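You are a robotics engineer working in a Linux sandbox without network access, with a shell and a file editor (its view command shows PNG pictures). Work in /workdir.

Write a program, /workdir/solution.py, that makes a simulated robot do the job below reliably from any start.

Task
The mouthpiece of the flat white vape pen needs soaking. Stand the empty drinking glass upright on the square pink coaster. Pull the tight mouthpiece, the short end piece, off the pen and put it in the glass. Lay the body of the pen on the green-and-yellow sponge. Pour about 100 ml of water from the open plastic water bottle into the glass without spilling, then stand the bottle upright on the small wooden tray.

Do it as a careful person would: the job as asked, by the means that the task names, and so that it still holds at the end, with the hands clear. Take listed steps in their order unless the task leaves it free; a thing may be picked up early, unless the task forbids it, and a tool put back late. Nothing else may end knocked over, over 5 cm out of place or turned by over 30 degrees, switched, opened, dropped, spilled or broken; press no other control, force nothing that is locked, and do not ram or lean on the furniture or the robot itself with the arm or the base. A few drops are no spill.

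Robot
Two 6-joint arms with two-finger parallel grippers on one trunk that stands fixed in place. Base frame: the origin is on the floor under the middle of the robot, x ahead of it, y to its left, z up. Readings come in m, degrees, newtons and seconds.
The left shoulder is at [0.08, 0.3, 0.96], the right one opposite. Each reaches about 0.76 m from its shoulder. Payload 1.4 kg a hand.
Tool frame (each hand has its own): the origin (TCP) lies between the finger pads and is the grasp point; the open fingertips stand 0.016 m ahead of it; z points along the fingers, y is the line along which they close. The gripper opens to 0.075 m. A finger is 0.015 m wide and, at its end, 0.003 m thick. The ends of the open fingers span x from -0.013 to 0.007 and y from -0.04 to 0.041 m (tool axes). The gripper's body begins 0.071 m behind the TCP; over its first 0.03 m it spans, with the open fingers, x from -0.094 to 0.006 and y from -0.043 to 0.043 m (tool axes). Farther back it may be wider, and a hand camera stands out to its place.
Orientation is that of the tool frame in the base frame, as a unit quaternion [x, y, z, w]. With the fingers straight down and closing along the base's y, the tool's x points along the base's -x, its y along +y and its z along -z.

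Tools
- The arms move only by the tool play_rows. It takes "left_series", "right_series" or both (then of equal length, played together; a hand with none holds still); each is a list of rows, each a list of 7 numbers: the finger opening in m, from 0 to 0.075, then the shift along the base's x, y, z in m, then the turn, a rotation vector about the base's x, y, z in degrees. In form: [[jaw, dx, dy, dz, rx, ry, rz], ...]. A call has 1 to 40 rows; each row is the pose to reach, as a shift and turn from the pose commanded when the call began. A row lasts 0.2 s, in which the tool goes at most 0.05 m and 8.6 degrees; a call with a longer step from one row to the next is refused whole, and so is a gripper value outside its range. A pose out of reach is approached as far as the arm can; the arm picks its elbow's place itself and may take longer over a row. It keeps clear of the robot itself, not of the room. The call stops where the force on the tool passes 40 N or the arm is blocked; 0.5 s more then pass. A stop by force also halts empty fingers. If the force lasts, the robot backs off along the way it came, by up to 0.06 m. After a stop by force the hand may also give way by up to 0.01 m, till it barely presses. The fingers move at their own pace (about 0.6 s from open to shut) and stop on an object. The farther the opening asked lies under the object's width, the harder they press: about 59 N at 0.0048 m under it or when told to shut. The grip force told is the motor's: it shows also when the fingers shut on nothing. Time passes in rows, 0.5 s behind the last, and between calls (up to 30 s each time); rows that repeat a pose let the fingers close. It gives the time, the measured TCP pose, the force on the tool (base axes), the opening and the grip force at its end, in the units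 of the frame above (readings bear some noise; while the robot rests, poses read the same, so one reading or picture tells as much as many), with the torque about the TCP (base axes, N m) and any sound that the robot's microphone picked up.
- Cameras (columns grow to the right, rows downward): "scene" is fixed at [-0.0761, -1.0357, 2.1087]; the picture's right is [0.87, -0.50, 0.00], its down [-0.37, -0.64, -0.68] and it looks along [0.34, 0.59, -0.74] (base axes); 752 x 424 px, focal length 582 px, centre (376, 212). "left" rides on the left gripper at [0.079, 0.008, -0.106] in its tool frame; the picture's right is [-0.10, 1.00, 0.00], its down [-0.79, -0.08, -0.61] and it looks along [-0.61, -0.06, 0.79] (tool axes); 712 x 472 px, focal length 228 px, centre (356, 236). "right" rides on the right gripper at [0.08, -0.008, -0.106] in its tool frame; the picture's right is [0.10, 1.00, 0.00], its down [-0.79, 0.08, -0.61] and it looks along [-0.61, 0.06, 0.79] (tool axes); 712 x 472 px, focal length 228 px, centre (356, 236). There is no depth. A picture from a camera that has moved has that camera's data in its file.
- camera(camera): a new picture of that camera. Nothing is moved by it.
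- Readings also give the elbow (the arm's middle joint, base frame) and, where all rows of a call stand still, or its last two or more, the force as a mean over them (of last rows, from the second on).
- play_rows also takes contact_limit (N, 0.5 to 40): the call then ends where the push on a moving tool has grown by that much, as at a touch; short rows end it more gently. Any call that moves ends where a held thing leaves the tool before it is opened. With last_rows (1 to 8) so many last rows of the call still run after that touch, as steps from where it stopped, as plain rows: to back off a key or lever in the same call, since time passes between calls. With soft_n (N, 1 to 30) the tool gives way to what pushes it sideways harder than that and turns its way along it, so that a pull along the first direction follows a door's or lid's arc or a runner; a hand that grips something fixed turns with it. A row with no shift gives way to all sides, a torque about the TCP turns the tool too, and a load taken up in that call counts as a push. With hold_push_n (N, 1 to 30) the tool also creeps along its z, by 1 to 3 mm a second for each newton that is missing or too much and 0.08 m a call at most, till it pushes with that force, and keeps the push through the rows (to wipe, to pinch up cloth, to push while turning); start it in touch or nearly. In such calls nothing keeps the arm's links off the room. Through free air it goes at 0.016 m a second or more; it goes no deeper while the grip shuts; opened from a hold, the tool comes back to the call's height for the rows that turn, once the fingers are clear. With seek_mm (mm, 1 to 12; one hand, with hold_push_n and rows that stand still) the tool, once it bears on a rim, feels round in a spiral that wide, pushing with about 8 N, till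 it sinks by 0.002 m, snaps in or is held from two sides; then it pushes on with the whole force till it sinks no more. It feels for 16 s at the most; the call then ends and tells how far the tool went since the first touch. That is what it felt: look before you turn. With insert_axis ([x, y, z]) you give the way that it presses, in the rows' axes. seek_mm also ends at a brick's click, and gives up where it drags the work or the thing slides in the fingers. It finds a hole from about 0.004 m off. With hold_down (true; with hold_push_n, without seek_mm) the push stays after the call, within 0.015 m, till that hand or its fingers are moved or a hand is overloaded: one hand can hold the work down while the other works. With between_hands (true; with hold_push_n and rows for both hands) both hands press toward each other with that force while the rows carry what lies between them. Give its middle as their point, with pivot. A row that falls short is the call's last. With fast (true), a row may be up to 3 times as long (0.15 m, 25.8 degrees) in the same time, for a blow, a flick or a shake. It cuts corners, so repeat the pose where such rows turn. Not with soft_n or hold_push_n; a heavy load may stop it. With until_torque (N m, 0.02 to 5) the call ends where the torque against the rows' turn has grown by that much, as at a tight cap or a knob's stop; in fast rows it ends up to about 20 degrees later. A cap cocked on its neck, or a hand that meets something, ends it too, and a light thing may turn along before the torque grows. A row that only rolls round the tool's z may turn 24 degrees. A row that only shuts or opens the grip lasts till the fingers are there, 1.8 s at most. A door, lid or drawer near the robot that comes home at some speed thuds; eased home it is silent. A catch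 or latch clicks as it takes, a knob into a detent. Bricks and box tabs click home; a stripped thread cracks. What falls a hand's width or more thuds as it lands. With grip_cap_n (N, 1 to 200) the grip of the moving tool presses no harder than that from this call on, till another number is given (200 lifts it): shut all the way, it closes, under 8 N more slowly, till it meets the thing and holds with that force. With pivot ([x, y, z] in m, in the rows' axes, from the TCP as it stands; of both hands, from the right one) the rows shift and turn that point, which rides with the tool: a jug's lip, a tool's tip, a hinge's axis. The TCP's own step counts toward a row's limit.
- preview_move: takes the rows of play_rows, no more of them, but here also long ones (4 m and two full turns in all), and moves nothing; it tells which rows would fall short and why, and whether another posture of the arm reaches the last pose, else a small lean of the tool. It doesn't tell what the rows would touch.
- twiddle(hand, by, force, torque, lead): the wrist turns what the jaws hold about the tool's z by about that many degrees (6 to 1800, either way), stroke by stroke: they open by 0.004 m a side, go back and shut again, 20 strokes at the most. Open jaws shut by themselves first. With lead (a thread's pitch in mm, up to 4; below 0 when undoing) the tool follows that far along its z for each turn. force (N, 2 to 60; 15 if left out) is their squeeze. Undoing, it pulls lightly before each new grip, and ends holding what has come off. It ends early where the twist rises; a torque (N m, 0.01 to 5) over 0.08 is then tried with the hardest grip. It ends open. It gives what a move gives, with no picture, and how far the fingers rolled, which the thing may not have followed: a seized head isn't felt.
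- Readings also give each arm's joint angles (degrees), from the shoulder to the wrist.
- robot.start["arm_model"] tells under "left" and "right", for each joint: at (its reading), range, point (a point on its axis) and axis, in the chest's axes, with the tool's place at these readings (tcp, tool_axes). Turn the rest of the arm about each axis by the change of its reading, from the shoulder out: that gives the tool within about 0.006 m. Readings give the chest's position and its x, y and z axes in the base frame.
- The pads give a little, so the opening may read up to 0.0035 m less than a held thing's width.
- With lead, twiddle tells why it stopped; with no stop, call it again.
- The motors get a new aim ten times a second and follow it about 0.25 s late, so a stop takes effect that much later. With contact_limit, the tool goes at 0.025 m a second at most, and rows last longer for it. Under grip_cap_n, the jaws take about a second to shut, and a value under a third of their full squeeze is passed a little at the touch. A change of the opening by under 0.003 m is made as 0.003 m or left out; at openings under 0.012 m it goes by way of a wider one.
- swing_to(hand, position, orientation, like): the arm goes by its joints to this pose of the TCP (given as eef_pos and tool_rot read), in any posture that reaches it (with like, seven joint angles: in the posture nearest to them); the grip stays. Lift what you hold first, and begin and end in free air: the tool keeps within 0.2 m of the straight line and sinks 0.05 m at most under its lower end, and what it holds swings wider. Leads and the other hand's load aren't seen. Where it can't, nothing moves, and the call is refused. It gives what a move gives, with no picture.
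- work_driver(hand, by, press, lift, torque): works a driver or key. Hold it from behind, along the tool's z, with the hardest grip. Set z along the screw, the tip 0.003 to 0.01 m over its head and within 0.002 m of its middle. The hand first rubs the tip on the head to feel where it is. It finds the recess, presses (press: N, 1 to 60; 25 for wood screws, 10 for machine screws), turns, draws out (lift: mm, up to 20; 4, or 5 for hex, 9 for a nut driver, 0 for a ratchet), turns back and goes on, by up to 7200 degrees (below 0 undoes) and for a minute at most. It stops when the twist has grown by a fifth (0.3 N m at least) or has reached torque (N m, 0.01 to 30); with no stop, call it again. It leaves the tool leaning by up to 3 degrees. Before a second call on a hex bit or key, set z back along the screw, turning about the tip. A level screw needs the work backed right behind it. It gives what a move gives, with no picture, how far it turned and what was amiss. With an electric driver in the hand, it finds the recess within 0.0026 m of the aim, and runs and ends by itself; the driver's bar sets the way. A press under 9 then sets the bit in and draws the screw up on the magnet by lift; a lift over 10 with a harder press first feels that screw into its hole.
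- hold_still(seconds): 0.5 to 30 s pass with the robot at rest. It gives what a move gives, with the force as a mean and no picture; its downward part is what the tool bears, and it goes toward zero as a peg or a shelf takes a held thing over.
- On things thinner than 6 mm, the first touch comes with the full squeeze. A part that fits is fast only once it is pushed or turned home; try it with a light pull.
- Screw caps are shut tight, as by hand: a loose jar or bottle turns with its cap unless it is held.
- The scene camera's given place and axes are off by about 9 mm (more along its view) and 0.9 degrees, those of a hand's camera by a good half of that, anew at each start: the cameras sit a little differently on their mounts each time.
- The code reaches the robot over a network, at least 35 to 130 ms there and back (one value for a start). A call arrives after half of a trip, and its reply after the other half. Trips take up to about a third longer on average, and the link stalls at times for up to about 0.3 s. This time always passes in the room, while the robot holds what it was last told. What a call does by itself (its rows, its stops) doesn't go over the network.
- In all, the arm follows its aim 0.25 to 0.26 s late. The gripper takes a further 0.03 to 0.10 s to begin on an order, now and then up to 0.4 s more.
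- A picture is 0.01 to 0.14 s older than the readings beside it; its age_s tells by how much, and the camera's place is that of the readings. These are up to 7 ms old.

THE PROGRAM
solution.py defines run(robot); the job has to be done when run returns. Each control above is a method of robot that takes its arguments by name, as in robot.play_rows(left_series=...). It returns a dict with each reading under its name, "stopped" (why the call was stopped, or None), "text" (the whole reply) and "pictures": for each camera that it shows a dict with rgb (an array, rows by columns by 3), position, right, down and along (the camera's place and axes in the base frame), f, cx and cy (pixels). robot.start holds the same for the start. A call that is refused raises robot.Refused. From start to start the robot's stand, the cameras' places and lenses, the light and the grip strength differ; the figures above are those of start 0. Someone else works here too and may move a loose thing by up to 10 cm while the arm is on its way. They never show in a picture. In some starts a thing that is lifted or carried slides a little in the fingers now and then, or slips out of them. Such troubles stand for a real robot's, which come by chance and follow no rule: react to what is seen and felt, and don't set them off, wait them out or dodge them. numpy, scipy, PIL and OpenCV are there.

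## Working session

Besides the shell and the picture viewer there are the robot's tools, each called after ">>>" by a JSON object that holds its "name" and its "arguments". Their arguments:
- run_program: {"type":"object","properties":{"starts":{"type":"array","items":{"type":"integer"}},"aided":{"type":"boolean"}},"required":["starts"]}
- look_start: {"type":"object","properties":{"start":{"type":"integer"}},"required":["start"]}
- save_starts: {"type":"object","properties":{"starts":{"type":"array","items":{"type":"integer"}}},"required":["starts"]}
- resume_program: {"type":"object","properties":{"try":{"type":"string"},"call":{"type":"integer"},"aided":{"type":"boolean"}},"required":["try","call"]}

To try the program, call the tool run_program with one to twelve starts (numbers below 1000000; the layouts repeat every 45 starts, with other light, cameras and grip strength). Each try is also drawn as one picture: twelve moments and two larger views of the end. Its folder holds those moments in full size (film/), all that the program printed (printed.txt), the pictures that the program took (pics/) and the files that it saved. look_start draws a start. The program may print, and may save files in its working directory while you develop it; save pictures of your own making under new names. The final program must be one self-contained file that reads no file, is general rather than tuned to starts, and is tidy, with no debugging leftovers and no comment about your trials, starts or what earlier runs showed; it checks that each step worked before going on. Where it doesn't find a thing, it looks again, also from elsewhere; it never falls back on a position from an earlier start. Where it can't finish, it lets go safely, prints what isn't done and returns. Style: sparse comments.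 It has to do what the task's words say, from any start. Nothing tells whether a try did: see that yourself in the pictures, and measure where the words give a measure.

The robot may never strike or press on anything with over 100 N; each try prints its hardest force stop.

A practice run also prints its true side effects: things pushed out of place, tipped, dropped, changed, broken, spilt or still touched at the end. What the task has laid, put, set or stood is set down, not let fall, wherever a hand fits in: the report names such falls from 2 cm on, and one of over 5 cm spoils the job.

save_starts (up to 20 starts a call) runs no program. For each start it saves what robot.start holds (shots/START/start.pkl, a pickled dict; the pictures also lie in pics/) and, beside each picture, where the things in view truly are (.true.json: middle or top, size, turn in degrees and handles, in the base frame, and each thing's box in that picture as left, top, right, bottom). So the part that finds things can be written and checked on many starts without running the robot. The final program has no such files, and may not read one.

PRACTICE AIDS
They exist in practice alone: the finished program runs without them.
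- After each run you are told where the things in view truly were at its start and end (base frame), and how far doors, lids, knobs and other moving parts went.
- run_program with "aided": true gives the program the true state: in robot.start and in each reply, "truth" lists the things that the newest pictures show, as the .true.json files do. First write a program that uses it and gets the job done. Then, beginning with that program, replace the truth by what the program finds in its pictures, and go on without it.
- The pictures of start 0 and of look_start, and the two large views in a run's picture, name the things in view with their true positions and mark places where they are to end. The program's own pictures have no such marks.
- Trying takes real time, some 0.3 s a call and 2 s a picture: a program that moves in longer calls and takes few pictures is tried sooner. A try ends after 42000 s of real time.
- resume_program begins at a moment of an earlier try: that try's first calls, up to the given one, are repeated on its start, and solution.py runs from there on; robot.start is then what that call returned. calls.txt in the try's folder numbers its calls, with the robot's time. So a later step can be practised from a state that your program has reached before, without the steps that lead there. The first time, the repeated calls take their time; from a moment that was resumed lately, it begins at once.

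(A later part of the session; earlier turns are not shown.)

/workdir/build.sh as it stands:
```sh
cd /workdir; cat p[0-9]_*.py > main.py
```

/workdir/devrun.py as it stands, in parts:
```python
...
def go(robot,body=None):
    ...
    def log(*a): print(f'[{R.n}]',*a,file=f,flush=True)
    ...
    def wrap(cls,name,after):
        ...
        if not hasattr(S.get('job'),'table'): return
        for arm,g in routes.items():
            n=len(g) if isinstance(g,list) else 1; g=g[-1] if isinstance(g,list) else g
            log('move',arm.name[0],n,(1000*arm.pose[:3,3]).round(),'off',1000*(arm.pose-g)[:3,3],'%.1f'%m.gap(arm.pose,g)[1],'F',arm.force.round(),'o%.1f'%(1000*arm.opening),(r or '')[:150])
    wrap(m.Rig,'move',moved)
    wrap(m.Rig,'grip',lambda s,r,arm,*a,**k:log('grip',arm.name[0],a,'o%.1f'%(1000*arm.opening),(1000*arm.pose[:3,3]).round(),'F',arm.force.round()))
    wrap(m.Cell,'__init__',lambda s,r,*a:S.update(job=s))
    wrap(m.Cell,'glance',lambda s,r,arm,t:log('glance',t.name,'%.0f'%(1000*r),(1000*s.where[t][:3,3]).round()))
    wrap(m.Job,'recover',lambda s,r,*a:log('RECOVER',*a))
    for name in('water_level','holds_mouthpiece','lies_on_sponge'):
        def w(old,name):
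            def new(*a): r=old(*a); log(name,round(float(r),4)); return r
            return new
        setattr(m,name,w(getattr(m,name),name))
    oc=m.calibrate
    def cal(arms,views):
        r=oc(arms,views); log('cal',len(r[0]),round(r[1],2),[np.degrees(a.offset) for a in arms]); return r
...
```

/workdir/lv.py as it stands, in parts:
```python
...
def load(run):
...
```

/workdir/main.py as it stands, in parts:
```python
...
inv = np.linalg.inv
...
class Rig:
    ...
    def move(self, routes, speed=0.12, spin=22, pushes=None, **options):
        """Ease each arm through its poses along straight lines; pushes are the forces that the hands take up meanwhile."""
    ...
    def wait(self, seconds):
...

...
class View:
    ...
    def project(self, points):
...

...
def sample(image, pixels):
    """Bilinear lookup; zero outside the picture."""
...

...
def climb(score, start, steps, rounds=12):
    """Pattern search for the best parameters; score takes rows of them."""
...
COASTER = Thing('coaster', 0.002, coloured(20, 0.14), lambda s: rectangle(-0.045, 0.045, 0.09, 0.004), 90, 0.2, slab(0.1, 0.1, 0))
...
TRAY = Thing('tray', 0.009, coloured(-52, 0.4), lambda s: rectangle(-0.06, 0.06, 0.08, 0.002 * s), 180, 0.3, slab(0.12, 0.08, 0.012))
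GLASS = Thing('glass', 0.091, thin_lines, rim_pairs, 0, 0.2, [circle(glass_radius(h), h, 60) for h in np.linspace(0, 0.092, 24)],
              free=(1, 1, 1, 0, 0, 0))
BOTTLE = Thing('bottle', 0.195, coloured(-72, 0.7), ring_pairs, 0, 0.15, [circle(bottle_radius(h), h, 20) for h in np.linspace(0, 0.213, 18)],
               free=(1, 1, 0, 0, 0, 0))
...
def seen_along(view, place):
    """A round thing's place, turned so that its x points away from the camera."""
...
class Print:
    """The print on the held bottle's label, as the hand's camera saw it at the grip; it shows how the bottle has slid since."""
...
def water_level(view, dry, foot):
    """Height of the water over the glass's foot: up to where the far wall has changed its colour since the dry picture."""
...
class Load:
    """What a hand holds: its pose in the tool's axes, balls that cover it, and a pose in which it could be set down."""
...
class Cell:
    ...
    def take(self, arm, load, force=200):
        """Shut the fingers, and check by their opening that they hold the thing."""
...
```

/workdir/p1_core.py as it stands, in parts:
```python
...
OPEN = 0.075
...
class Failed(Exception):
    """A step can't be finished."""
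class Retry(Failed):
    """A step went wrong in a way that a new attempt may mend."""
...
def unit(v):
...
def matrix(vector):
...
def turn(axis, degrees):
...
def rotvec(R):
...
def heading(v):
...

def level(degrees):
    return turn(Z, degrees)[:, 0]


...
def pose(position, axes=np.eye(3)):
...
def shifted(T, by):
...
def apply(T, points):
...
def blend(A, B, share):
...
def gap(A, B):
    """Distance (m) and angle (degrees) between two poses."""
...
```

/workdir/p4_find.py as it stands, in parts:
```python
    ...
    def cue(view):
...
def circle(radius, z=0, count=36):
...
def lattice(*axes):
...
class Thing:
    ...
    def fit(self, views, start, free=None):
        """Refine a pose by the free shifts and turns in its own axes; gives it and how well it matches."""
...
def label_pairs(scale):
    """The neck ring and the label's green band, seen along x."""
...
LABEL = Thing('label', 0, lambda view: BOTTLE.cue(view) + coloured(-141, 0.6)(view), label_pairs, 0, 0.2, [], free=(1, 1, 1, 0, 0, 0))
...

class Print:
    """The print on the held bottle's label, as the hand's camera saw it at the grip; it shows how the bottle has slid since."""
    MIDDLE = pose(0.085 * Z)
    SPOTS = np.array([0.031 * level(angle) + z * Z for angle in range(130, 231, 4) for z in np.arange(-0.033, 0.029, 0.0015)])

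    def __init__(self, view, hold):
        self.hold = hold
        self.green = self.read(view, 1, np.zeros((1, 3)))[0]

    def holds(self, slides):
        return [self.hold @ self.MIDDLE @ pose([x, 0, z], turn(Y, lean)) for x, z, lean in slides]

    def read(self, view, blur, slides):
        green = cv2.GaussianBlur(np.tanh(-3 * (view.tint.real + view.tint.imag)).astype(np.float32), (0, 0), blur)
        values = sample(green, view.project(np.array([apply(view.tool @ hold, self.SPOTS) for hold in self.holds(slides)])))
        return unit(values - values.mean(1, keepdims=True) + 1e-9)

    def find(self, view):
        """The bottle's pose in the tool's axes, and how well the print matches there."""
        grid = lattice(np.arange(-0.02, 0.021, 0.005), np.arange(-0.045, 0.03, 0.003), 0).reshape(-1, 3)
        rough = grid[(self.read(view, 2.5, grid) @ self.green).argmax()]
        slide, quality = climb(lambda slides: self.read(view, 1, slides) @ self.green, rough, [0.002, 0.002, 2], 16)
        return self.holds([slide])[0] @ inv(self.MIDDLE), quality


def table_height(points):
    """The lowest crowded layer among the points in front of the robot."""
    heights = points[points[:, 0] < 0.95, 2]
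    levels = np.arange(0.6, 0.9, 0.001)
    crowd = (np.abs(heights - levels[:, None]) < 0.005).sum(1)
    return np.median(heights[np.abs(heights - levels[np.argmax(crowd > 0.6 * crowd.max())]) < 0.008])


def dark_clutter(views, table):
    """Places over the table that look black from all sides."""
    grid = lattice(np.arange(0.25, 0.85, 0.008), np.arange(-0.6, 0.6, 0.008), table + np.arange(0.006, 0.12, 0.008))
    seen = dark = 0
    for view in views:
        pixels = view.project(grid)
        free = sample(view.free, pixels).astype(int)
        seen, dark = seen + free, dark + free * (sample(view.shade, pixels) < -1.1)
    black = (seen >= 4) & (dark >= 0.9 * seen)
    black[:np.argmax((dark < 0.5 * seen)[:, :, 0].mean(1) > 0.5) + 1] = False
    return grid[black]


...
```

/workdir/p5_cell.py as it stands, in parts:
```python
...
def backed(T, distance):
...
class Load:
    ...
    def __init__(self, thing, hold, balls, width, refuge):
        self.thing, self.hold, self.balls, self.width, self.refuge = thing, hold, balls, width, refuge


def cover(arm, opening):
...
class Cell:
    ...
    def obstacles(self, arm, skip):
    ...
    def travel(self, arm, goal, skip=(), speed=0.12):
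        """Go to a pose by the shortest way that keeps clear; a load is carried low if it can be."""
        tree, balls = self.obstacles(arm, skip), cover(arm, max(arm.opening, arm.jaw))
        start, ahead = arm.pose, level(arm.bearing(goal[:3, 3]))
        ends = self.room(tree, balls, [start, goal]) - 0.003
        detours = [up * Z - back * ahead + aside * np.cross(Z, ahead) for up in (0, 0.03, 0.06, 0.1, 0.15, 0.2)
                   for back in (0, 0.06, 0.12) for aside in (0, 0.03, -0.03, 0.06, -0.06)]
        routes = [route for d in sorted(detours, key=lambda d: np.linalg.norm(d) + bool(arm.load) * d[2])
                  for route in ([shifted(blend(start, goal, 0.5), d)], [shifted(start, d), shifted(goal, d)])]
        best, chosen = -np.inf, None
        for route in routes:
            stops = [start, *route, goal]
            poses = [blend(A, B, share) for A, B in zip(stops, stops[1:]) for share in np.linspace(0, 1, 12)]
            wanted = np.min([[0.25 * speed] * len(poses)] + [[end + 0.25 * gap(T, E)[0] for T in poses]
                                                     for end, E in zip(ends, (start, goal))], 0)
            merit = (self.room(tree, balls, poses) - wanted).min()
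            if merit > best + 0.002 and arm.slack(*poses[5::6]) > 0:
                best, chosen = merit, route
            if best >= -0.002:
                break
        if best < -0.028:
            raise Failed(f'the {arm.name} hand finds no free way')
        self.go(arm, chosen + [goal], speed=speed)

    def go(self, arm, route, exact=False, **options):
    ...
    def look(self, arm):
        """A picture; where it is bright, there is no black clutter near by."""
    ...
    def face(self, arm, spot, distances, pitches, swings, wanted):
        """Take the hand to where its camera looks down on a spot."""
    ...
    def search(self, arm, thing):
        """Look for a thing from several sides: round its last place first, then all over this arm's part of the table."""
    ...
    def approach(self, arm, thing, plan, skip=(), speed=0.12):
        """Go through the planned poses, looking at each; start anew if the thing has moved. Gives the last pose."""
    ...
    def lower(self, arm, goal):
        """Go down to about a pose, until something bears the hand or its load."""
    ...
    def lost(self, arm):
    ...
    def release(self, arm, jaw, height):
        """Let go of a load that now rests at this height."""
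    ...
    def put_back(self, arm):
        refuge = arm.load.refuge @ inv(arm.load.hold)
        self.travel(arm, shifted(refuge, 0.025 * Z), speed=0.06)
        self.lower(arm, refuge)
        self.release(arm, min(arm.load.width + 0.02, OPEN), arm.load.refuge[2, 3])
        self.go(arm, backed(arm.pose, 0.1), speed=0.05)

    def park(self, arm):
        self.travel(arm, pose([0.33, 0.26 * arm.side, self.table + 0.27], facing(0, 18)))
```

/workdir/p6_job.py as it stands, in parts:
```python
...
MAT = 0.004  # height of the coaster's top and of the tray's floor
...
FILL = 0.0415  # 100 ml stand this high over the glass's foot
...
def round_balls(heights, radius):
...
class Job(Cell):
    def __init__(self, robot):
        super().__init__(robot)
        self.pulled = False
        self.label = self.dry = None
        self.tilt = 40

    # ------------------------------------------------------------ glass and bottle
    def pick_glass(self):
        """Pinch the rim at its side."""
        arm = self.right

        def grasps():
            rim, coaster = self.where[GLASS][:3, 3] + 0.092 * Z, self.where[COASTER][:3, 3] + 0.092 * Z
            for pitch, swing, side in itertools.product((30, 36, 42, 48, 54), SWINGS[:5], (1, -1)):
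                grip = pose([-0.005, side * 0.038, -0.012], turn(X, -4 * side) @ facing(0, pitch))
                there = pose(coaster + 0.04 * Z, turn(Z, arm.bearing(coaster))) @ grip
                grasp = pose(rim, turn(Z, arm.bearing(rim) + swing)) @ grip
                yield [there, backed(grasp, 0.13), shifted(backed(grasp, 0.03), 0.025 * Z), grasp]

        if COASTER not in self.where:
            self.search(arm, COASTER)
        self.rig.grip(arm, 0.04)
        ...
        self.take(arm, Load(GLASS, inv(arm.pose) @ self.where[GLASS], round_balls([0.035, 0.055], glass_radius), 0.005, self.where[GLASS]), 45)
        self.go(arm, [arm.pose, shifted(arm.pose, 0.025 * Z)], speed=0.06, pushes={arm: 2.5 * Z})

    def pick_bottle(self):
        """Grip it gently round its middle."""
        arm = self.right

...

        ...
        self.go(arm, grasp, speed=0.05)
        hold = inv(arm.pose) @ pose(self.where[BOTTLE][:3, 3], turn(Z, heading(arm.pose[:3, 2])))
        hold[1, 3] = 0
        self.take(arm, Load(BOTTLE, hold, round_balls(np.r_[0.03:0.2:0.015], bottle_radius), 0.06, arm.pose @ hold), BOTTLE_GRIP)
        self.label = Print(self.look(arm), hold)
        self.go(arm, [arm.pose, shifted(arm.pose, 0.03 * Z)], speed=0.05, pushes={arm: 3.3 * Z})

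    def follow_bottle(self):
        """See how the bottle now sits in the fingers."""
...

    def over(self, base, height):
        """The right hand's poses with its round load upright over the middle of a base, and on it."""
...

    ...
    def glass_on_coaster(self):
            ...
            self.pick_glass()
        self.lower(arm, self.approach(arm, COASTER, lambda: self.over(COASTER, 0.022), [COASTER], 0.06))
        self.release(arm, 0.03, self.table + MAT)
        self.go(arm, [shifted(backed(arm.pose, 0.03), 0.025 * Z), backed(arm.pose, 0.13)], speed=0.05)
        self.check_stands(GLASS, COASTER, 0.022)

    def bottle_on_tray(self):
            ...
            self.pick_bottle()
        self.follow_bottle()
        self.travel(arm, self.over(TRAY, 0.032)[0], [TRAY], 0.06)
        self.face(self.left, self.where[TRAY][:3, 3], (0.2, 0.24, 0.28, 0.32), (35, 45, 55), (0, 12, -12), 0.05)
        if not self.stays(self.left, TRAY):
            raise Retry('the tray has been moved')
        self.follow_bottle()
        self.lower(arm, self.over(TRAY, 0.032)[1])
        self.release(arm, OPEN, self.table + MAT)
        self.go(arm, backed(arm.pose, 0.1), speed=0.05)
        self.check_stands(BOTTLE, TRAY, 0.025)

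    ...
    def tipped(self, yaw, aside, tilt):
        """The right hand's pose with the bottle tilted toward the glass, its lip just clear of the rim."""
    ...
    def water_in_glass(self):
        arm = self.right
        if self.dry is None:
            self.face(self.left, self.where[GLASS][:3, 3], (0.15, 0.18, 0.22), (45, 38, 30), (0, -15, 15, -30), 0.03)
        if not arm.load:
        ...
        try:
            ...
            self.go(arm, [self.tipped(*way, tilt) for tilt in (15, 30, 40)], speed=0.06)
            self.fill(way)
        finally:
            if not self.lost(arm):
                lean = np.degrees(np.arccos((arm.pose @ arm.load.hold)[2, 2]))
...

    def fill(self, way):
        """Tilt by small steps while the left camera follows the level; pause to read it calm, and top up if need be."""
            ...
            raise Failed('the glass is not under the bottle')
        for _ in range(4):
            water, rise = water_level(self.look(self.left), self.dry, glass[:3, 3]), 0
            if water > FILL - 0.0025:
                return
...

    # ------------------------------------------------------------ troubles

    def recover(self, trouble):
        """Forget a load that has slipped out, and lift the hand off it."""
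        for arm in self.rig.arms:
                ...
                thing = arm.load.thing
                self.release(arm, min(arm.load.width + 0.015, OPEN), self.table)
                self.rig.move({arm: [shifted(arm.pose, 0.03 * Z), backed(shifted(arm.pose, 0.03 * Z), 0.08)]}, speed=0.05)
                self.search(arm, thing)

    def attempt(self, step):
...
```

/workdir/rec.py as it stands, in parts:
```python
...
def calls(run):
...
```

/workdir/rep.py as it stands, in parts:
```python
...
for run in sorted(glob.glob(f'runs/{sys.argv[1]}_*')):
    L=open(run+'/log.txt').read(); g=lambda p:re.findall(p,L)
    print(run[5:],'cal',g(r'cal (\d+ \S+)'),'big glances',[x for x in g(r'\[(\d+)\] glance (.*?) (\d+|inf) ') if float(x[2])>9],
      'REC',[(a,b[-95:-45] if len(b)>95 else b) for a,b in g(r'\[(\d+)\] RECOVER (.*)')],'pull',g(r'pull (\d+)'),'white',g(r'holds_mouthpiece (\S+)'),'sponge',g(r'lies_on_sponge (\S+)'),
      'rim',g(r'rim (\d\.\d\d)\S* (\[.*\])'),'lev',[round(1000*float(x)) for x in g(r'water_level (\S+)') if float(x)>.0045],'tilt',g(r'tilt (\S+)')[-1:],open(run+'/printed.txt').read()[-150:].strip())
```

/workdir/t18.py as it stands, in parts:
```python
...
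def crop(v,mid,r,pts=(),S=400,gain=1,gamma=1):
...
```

View /workdir/v/m.png

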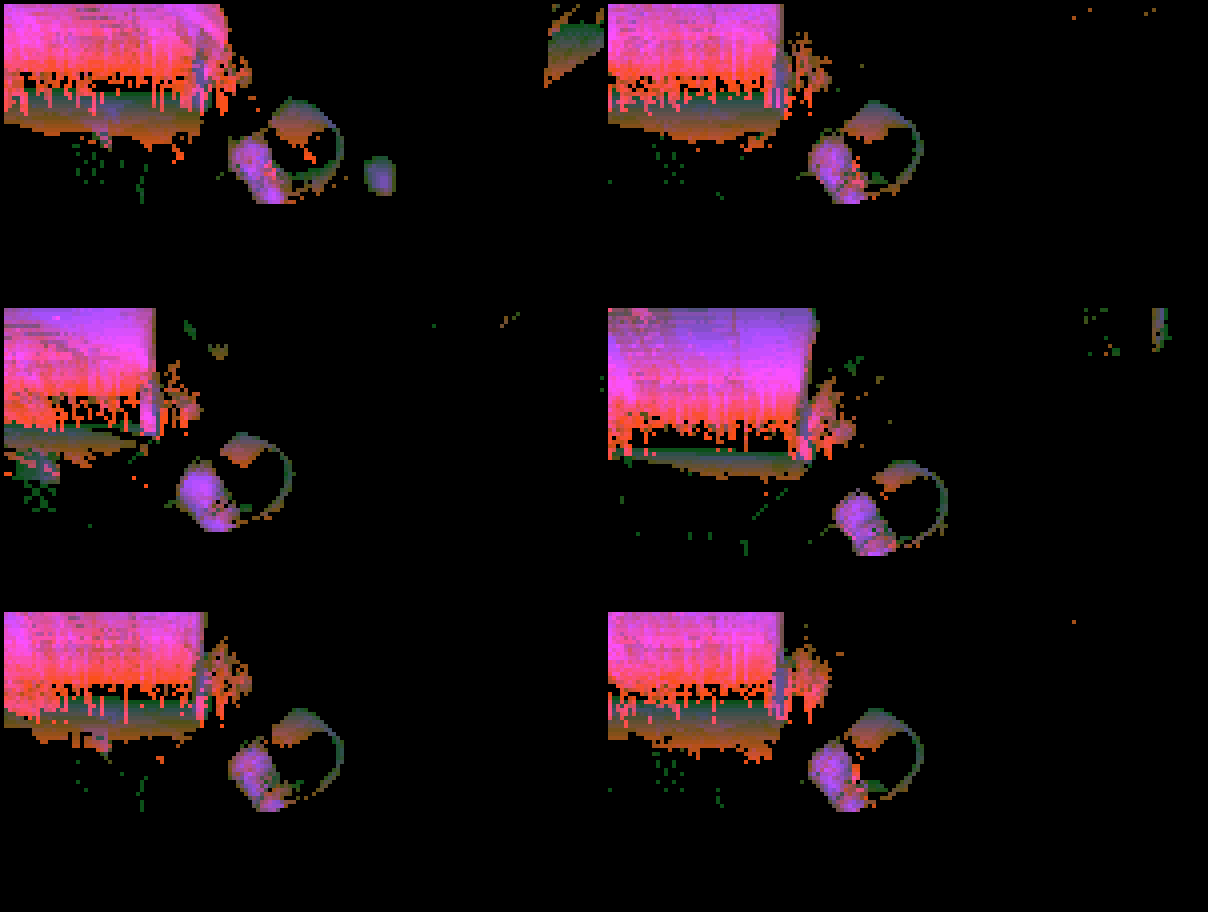

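```bash
cd /workdir
python - <<'E'
def sub(f,a,b):
    s=open(f).read(); assert s.count(a)==1,(f,a,s.count(a)); open(f,'w').write(s.replace(a,b))
f='p4_find.py'
sub(f,'''    """Places over the table that look black from all sides."""''','''    """Places over the table that look black from all sides and don't float."""''')
sub(f,'''    return grid[black]''','''    return grid[black & (np.cumsum(~black, 2) < 7)]''')
s=open(f).read(); a=s.index('class Print:'); b=s.index('def table_height')
s=s[:a]+'''class Mark:
    """A pattern on a held thing as the hand's camera saw it at the grip; it shows how the thing has slid since."""

    def __init__(self, cue, spots, view, hold):
        self.cue, self.hold, self.middle = cue, hold, pose(spots[:, 2].mean() * Z)
        self.spots = apply(inv(self.middle), spots[sample(view.free, view.project(apply(view.tool @ hold, spots))) > 0])
        self.pattern = self.read(view, self.image(view, 1), np.zeros((1, 3)))[0]

    def image(self, view, blur):
        return cv2.GaussianBlur((self.cue(view) * view.free).astype(np.float32), (0, 0), blur)

    def held(self, slide):
        return self.hold @ self.middle @ pose([slide[0], 0, slide[1]], turn(Y, slide[2]))

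    def read(self, view, image, slides):
        values = sample(image, view.project(np.array([apply(view.tool @ self.held(slide), self.spots) for slide in slides])))
        return unit(values - values.mean(1, keepdims=True) + 1e-9)

    def find(self, view):
        """The thing's pose in the tool's axes, how far it has slid, and how well the pattern matches there."""
        grid = lattice(np.arange(-0.024, 0.017, 0.004), np.arange(-0.051, 0.016, 0.003), (0, -8, 8)).reshape(-1, 3)
        rough, image = grid[(self.read(view, self.image(view, 2.5), grid) @ self.pattern).argmax()], self.image(view, 1)
        slide, quality = climb(lambda slides: self.read(view, image, slides) @ self.pattern, rough, [0.002, 0.002, 2], 20)
        return self.held(slide) @ inv(self.middle), np.hypot(*slide[:2]), quality


RIM_MARK = thin_lines, np.vstack([circle(radius, 0.091, 60) for radius in np.arange(0.034, 0.0435, 0.001)])
LABEL_MARK = (lambda view: np.tanh(-3 * (view.tint.real + view.tint.imag)),
              np.array([0.031 * level(angle) + z * Z for angle in range(130, 231, 4) for z in np.arange(0.052, 0.114, 0.0015)]))


'''+s[b:]
open(f,'w').write(s)
E
sh build.sh; grep -n 'grip r\|bottle\|\] slide' runs/018_start5/log.txt | head -14 | cut -c1-100; cat > t43.py <<'E'
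from t18 import *
from rec import calls
import time
np.set_printoptions(precision=1)
ims=[]
for run,n in (('018_start5',None),('016_start5',176),('016_start11',175),('016_start13',168),('016_start2',221)):
    arms,V,where,extra=load('runs/'+run); C=calls('runs/'+run)
    if n is None: n=[k for k,v in V.items() if v.arm.name=='right' and .05<v.opening<.06][0]
    v=V[n]; T={t['name']:t for t in C[n][3]['truth']}['water bottle']; foot=np.array(T['centre'])-[0,0,.1065]
    P=m.pose(foot,m.turn(m.Z,m.heading(v.tool[:3,2]))); h=m.inv(v.tool)@P; h[1,3]=0; P=v.tool@h
    for off in ([0,0,0],[.007,0,.004],[-.005,0,-.003]):
        F,q=m.LABEL.fit([v],P@m.pose(off),(1,0,1,0,0,0)); print(run,T['tilt'],off,1000*(m.inv(P)@F)[:3,3],round(q,2))
    ims.append(crop(v,v.project(m.apply(F,[0,0,.07])),130,[m.apply(F,m.label_pairs(1).reshape(-1,3))],S=400))
grid(ims,cols=3)
E
python t43.py
```

```text
6:[29] find bottle 20 (669 -261 749 h0) [0.42, 0.16, 0.13]
8:[30] grip r (0.04,) o40.0 [ 421. -281. 1022.] F [1. 0. 1.]
18:[38] grip r (0, 45) o6.1 [ 520. -183.  828.] F [ 2.  1. -1.]
31:[50] grip r (0.03,) o29.9 [642. -61. 826.] F [-6. -3.  1.]
47:[63] grip r (0.04,) o40.0 [557. -83. 920.] F [ 3.  1. -1.]
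55:[73] grip r (0, 200) o11.2 [449.  27. 953.] F [ 4.  1. -1.]
79:[90] grip r (0.018,) o18.0 [662. -98. 819.] F [0. 0. 0.]
101:[109] grip r (0.075,) o74.9 [ 328. -260. 1020.] F [3. 1. 1.]
103:[111] find bottle 1 (673 -262 749 h0) [0.31, 0.31, 0.16, 0.0]
104:[111] glance bottle 2 [ 671. -262.  748.]
106:[113] find bottle 1 (674 -261 748 h4) [0.46, 0.44, 0.4, 0.15]
107:[113] glance bottle 1 [ 671. -262.  746.]
112:[118] grip r (0, 26) o55.4 [ 678. -261.  838.] F [-3.  0.  2.]
117:[123] slide 0.96 [ 0.5 -0.   0.5] -0.6
018_start5 0 [0, 0, 0] [14.4  0.   3.1] 0.44
018_start5 0 [0.007, 0, 0.004] [15.3  0.   3.2] 0.44
018_start5 0 [-0.005, 0, -0.003] [-1.5  0.  -4.8] 0.26
016_start5 0 [0, 0, 0] [6.1 0.  2.4] 0.38
016_start5 0 [0.007, 0, 0.004] [4.8 0.  2.4] 0.37
016_start5 0 [-0.005, 0, -0.003] [-8.2  0.   0.8] 0.21
016_start11 2 [0, 0, 0] [9.4 0.  5.2] 0.53
016_start11 2 [0.007, 0, 0.004] [9.5 0.  5.2] 0.53
016_start11 2 [-0.005, 0, -0.003] [-5.   0.  -0.6] 0.0
016_start13 1 [0, 0, 0] [11.3  0.   2.2] 0.48
016_start13 1 [0.007, 0, 0.004] [11.7  0.   2.2] 0.48
016_start13 1 [-0.005, 0, -0.003] [-5.   0.   0.9] 0.25
016_start2 3 [0, 0, 0] [5.6 0.  1.9] 0.3
016_start2 3 [0.007, 0, 0.004] [8.2 0.  1.4] 0.32
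016_start2 3 [-0.005, 0, -0.003] [2.7 0.  4. ] 0.29
```

View /workdir/v/m.png

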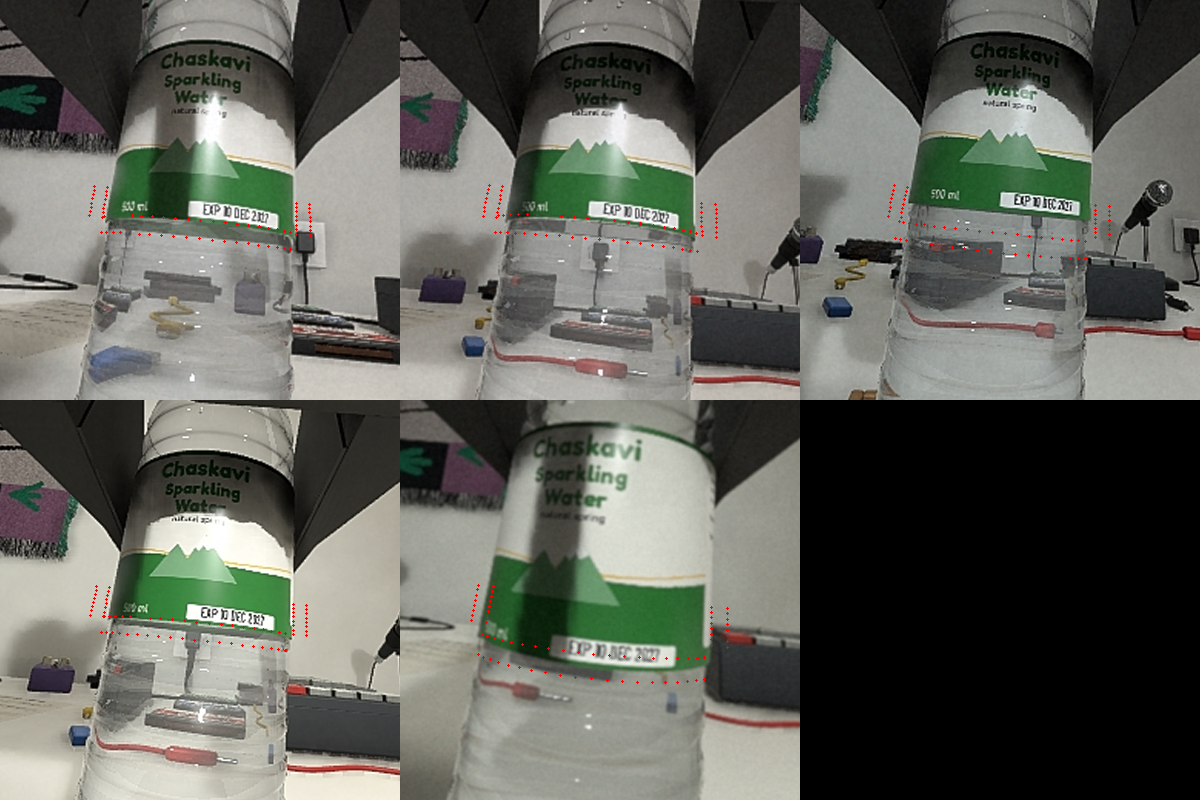

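```bash
cd /workdir && python - <<'E'
def sub(f,a,b):
    s=open(f).read(); assert s.count(a)==1,(f,a,s.count(a)); open(f,'w').write(s.replace(a,b))
f='p5_cell.py'
sub(f,'''        self.thing, self.hold, self.balls, self.width, self.refuge = thing, hold, balls, width, refuge
''','''        self.thing, self.hold, self.balls, self.width, self.refuge = thing, hold, balls, width, refuge
        self.mark, self.play, self.slipped = None, 0, False
''')
sub(f,'''        self.go(arm, chosen + [goal], speed=speed)
''','''        if arm.load and arm.load.mark:
            self.carry(arm, chosen + [goal])
        else:
            self.go(arm, chosen + [goal], speed=speed)

    def carry(self, arm, route):
        """Move a load in short stages, making up for its slides after each."""
        stops = [T @ arm.load.hold for T in [arm.pose] + route]
        for start, goal in zip(stops, stops[1:]):
            stages = 1 + int(max(np.divide(gap(start, goal), (0.04, 16))))
            for stage in range(1, stages + 1):
                self.go(arm, blend(start, goal, stage / stages) @ inv(arm.load.hold), speed=0.06)
                self.follow(arm)

    def follow(self, arm):
        """See how the load now sits in the fingers; one that has slid far has to be taken anew."""
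        load = arm.load
        hold, slide, quality = load.mark.find(self.look(arm))
        if quality > 0.55:
            load.hold = hold
        if not load.slipped and (quality <= 0.55 or slide > load.play):
            load.slipped = True
            raise Retry(f'the {load.thing.name} has slipped in the fingers')

    def lift(self, arm, mark, play, height, weight):
        """Lift a load, noting first how it looks in the hand."""
        arm.load.mark, arm.load.play = Mark(*mark, self.look(arm), arm.load.hold), play
        self.go(arm, [arm.pose, shifted(arm.pose, height * Z)], speed=0.05, pushes={arm: weight * Z})
        self.follow(arm)
''')
sub(f,'''        refuge = arm.load.refuge @ inv(arm.load.hold)
        self.travel(arm, shifted(refuge, 0.025 * Z), speed=0.06)
        self.lower(arm, refuge)
        self.release(arm, min(arm.load.width + 0.02, OPEN), arm.load.refuge[2, 3])
        self.go(arm, backed(arm.pose, 0.1), speed=0.05)
''','''        """Set a load down: where it is, if it has slipped and has room there, or else where it came from."""
        load = arm.load
        now = arm.pose @ load.hold
        here = pose(np.r_[now[:2, 3], self.table], turn(Z, heading(now[:3, 1]) - heading(load.hold[1, :3] @ now[:3, :3].T) + 0))
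''')
s=open(f).read(); a=s.index('        here = pose(np.r_[now[:2, 3]'); b=s.index('    def park(')
s=s[:a]+'''        place = pose(np.r_[now[:2, 3], self.table], matrix(np.cross(now[:3, 2], Z) / np.sinc(lean(now) / 180)) @ now[:3, :3])
        room = self.room(self.obstacles(arm, [COASTER]), cover(arm, arm.opening), [place @ inv(load.hold)])[0]
        if not load.slipped or (room < 0 and now[2, 3] > self.table + 0.016):
            place = load.refuge
            self.travel(arm, shifted(place @ inv(load.hold), 0.025 * Z), speed=0.06)
        self.lower(arm, place @ inv(load.hold))
        self.release(arm, min(load.width + 0.025, OPEN), place[2, 3])
        self.retreat(arm)

    def retreat(self, arm):
        self.go(arm, [shifted(backed(arm.pose, 0.03), 0.025 * Z), shifted(backed(arm.pose, 0.11), 0.015 * Z)], speed=0.05)

'''+s[b:]
open(f,'w').write(s)
sub('p1_core.py','''def level(degrees):''','''def lean(T):
    """Degrees between a pose's z and the upright."""
    return np.degrees(np.arccos(np.clip(T[2, 2], -1, 1)))


def level(degrees):''')
f='p6_job.py'
sub(f,'''        self.go(arm, [arm.pose, shifted(arm.pose, 0.025 * Z)], speed=0.06, pushes={arm: 2.5 * Z})
''','''        self.lift(arm, RIM_MARK, 0.013, 0.025, 2.5)
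''')
s=open(f).read(); a=s.index('        self.label = Print('); b=s.index('    def over(self')
s=s[:a]+'''        self.lift(arm, LABEL_MARK, 0.02, 0.028, 3.3)

'''+s[b:]; open(f,'w').write(s)
sub(f,"self.label = self.dry = None","self.dry = None")
sub(f,'''        self.lower(arm, self.approach(arm, COASTER, lambda: self.over(COASTER, 0.022), [COASTER], 0.06))
        self.release(arm, 0.03, self.table + MAT)
        self.go(arm, [shifted(backed(arm.pose, 0.03), 0.025 * Z), backed(arm.pose, 0.13)], speed=0.05)
''','''        self.approach(arm, COASTER, lambda: self.over(COASTER, 0.022), [COASTER], 0.06)
        self.lower(arm, self.over(COASTER, 0.022)[1])
        self.release(arm, 0.03, self.table + MAT)
        self.retreat(arm)
''')
sub(f,'''        self.follow_bottle()
        self.travel(arm, self.over(TRAY, 0.032)[0], [TRAY], 0.06)''','''        self.travel(arm, self.over(TRAY, 0.03)[0], [TRAY], 0.06)''')
sub(f,'''        self.follow_bottle()
        self.lower(arm, self.over(TRAY, 0.032)[1])
        self.release(arm, OPEN, self.table + MAT)
        self.go(arm, backed(arm.pose, 0.1), speed=0.05)
''','''        self.follow(arm)
        self.lower(arm, self.over(TRAY, 0.03)[1])
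        self.release(arm, OPEN, self.table + MAT)
        self.retreat(arm)
''')
sub(f,'''            self.follow_bottle()
            self.go(arm, [self.tipped(*way, tilt) for tilt in (15, 30, 40)], speed=0.06)
            self.fill(way)
        finally:
            if not self.lost(arm):
                lean = np.degrees(np.arccos((arm.pose @ arm.load.hold)[2, 2]))
                self.follow_bottle()
                self.rig.move({arm: [self.tipped(*way, 15 * step) for step in range(int(lean) // 15, -1, -1)]}, speed=0.06)
''','''            self.carry(arm, [self.tipped(*way, tilt) for tilt in (15, 30, 40)])
            self.fill(way)
        finally:
            if not self.lost(arm):
                tilts = np.arange(lean(arm.pose @ arm.load.hold) // 15 * 15, 40, -15)
                self.go(arm, [arm.pose] + [self.tipped(*way, tilt) for tilt in tilts], speed=0.06)
                if not arm.load.slipped:
                    self.carry(arm, [self.tipped(*way, tilt) for tilt in (30, 15, 0) if tilt < lean(arm.pose @ arm.load.hold)])
''')
sub(f,"                    self.follow_bottle()\n","                    self.follow(arm)\n")
sub(f,'''                self.release(arm, min(arm.load.width + 0.015, OPEN), self.table)
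                self.rig.move({arm: [shifted(arm.pose, 0.03 * Z), backed(shifted(arm.pose, 0.03 * Z), 0.08)]}, speed=0.05)
                self.search(arm, thing)
''','''                self.release(arm, min(arm.load.width + 0.025, OPEN), self.table)
                self.retreat(arm)
                self.search(arm, thing)
            elif arm.load and arm.load.slipped:
                self.put_back(arm)
''')
sub(f,'''"""Forget a load that has slipped out, and lift the hand off it."""''','''"""Look for a load that has left the fingers, and set down one that has slipped in them."""''')
sub(f,'''        for _ in range(4):
            try:
                return step()''','''        for _ in range(8):
            try:
                return step()''')
sub(f,'''        if self.dry is None:
            self.face(self.left''','''        if self.filled:
            return
        if self.dry is None:
            self.face(self.left''')
sub(f,'''            self.fill(way)
        finally:''','''            self.fill(way)
            self.filled = True
        finally:''')
sub(f,"self.pulled = False\n        self.dry","self.pulled = self.filled = False\n        self.dry")
sub('devrun.py',"    wrap(m.Job,'recover'","""    def marked(s,r,view): log('slide %.0f q%.2f'%(1000*r[1],r[2]),1000*(m.inv(s.hold@s.middle)@r[0]@s.middle)[[0,2],3],np.degrees(m.rotvec((m.inv(s.hold)@r[0])[:3,:3])[1]).round(1))
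    wrap(m.Mark,'find',marked)
    wrap(m.Job,'recover'""")
sub('rep.py',"'pull',g(","'slides',[(a,int(b),q) for k,(a,b,q) in enumerate(S) if abs(int(b)-int(S[k-1][1] if k else 0))>2 or float(q)<.7],'minq',min([q for a,b,q in S] or [0]),'pull',g(")
sub('rep.py',"g=lambda p:re.findall(p,L)","g=lambda p:re.findall(p,L); S=g(r'\\[(\\d+)\\] slide (\\d+) q(\\S+)')")
E
sh build.sh; sed -n '/def pick_glass/,/def pick_bottle/p' p6_job.py; python -c "import main"
```

```text
    def pick_glass(self):
        """Pinch the rim at its side."""
        arm = self.right

        def grasps():
            rim, coaster = self.where[GLASS][:3, 3] + 0.092 * Z, self.where[COASTER][:3, 3] + 0.092 * Z
            for pitch, swing, side in itertools.product((30, 36, 42, 48, 54), SWINGS[:5], (1, -1)):
                grip = pose([-0.005, side * 0.038, -0.012], turn(X, -4 * side) @ facing(0, pitch))
                there = pose(coaster + 0.04 * Z, turn(Z, arm.bearing(coaster))) @ grip
                grasp = pose(rim, turn(Z, arm.bearing(rim) + swing)) @ grip
                yield [there, backed(grasp, 0.13), shifted(backed(grasp, 0.03), 0.025 * Z), grasp]

        if COASTER not in self.where:
            self.search(arm, COASTER)
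        self.rig.grip(arm, 0.04)
        self.go(arm, self.approach(arm, GLASS, lambda: self.choose(arm, grasps(), 0.04, [GLASS])[1:]), exact=True, speed=0.06)
        self.take(arm, Load(GLASS, inv(arm.pose) @ self.where[GLASS], round_balls([0.035, 0.055], glass_radius), 0.005, self.where[GLASS]), 45)
        self.lift(arm, RIM_MARK, 0.013, 0.025, 2.5)

    def pick_bottle(self):
```

```bash
cd /workdir && python - <<'E'
def sub(f,a,b):
    s=open(f).read(); assert s.count(a)==1,(f,a,s.count(a)); open(f,'w').write(s.replace(a,b))
f='p6_job.py'
sub(f,'''    def pick_glass(self):''','''    def in_hand(self, thing):
        """A round thing's pose in the right tool's axes, with its y along the line on which the fingers close."""
        tool = self.right.pose
        return inv(tool) @ pose(self.where[thing][:3, 3], turn(Z, heading(np.cross(tool[:3, 1], Z))))

    def pick_glass(self):''')
sub(f,'''        self.take(arm, Load(GLASS, inv(arm.pose) @ self.where[GLASS], round_balls([0.035, 0.055], glass_radius), 0.005, self.where[GLASS]), 45)
''','''        hold = self.in_hand(GLASS)
        self.take(arm, Load(GLASS, hold, round_balls([0.035, 0.055], glass_radius), 0.005, arm.pose @ hold), 45)
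''')
sub(f,'''        hold = inv(arm.pose) @ pose(self.where[BOTTLE][:3, 3], turn(Z, heading(arm.pose[:3, 2])))
''','''        hold = self.in_hand(BOTTLE)
''')
sub(f,"        self.tilt = 40\n","")
s=open(f).read(); a=s.index('    def fill(self'); b=s.index('    # ------------------------------------------------------------ troubles')
s=s[:a]+'''    def gauge(self):
        """The water's height in the glass, by the left camera."""
        view = self.look(self.left)
        glass, quality = GLASS.fit([view], seen_along(view, self.where[GLASS]), (0, 0.5, 0.5, 0, 0, 0))
        log('rim', round(quality, 2), 1000 * (glass - self.where[GLASS])[:3, 3])
        if quality < 0.1:
            self.dry = self.dry if self.wet else None
            raise Retry('the glass is not under the bottle')
        self.dry = self.dry or (view, glass[:3, 3])
        return water_level(view, *self.dry)

    def fill(self, way):
        """Tilt by small steps while the level is watched; pause to read it calm, and top up if need be."""
        arm, tilt = self.right, 40
        first = water = self.gauge()
        for _ in range(4):
            rise = 0
            if water > FILL - 0.0025:
                return
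            while water + 0.7 * rise < FILL:
                if tilt > 110:
                    raise Failed('the bottle gives too little water')
                if rise < 0.0015:
                    self.follow(arm)
                    tilt += 1 if water > first + 0.002 else np.interp(tilt, [45, 75], [5, 2])
                self.go(arm, self.tipped(*way, tilt))
                self.wet |= tilt > 70
                rise = max(self.gauge() - water, 0)
                water += rise
                log('tilt', round(tilt, 1))
            self.go(arm, self.tipped(*way, tilt - 12), spin=40)
            self.rig.wait(1.5)
            water, tilt = self.gauge(), tilt - 1
        raise Failed('the level in the glass stays too low')

'''+s[b:]; open(f,'w').write(s)
sub(f,"self.pulled = self.filled = False","self.pulled = self.wet = self.filled = False")
sub('rep.py',"""'rim',g(r'rim (\\d\\.\\d\\d)\\S* (\\[.*\\])')""","""'rim',g(r'rim (\\S+) (\\[.*\\])')[:1],min(g(r'rim (\\S+) ') or [0])""")
E
sh build.sh; python -c "import main"
```

```text
(no output)
```

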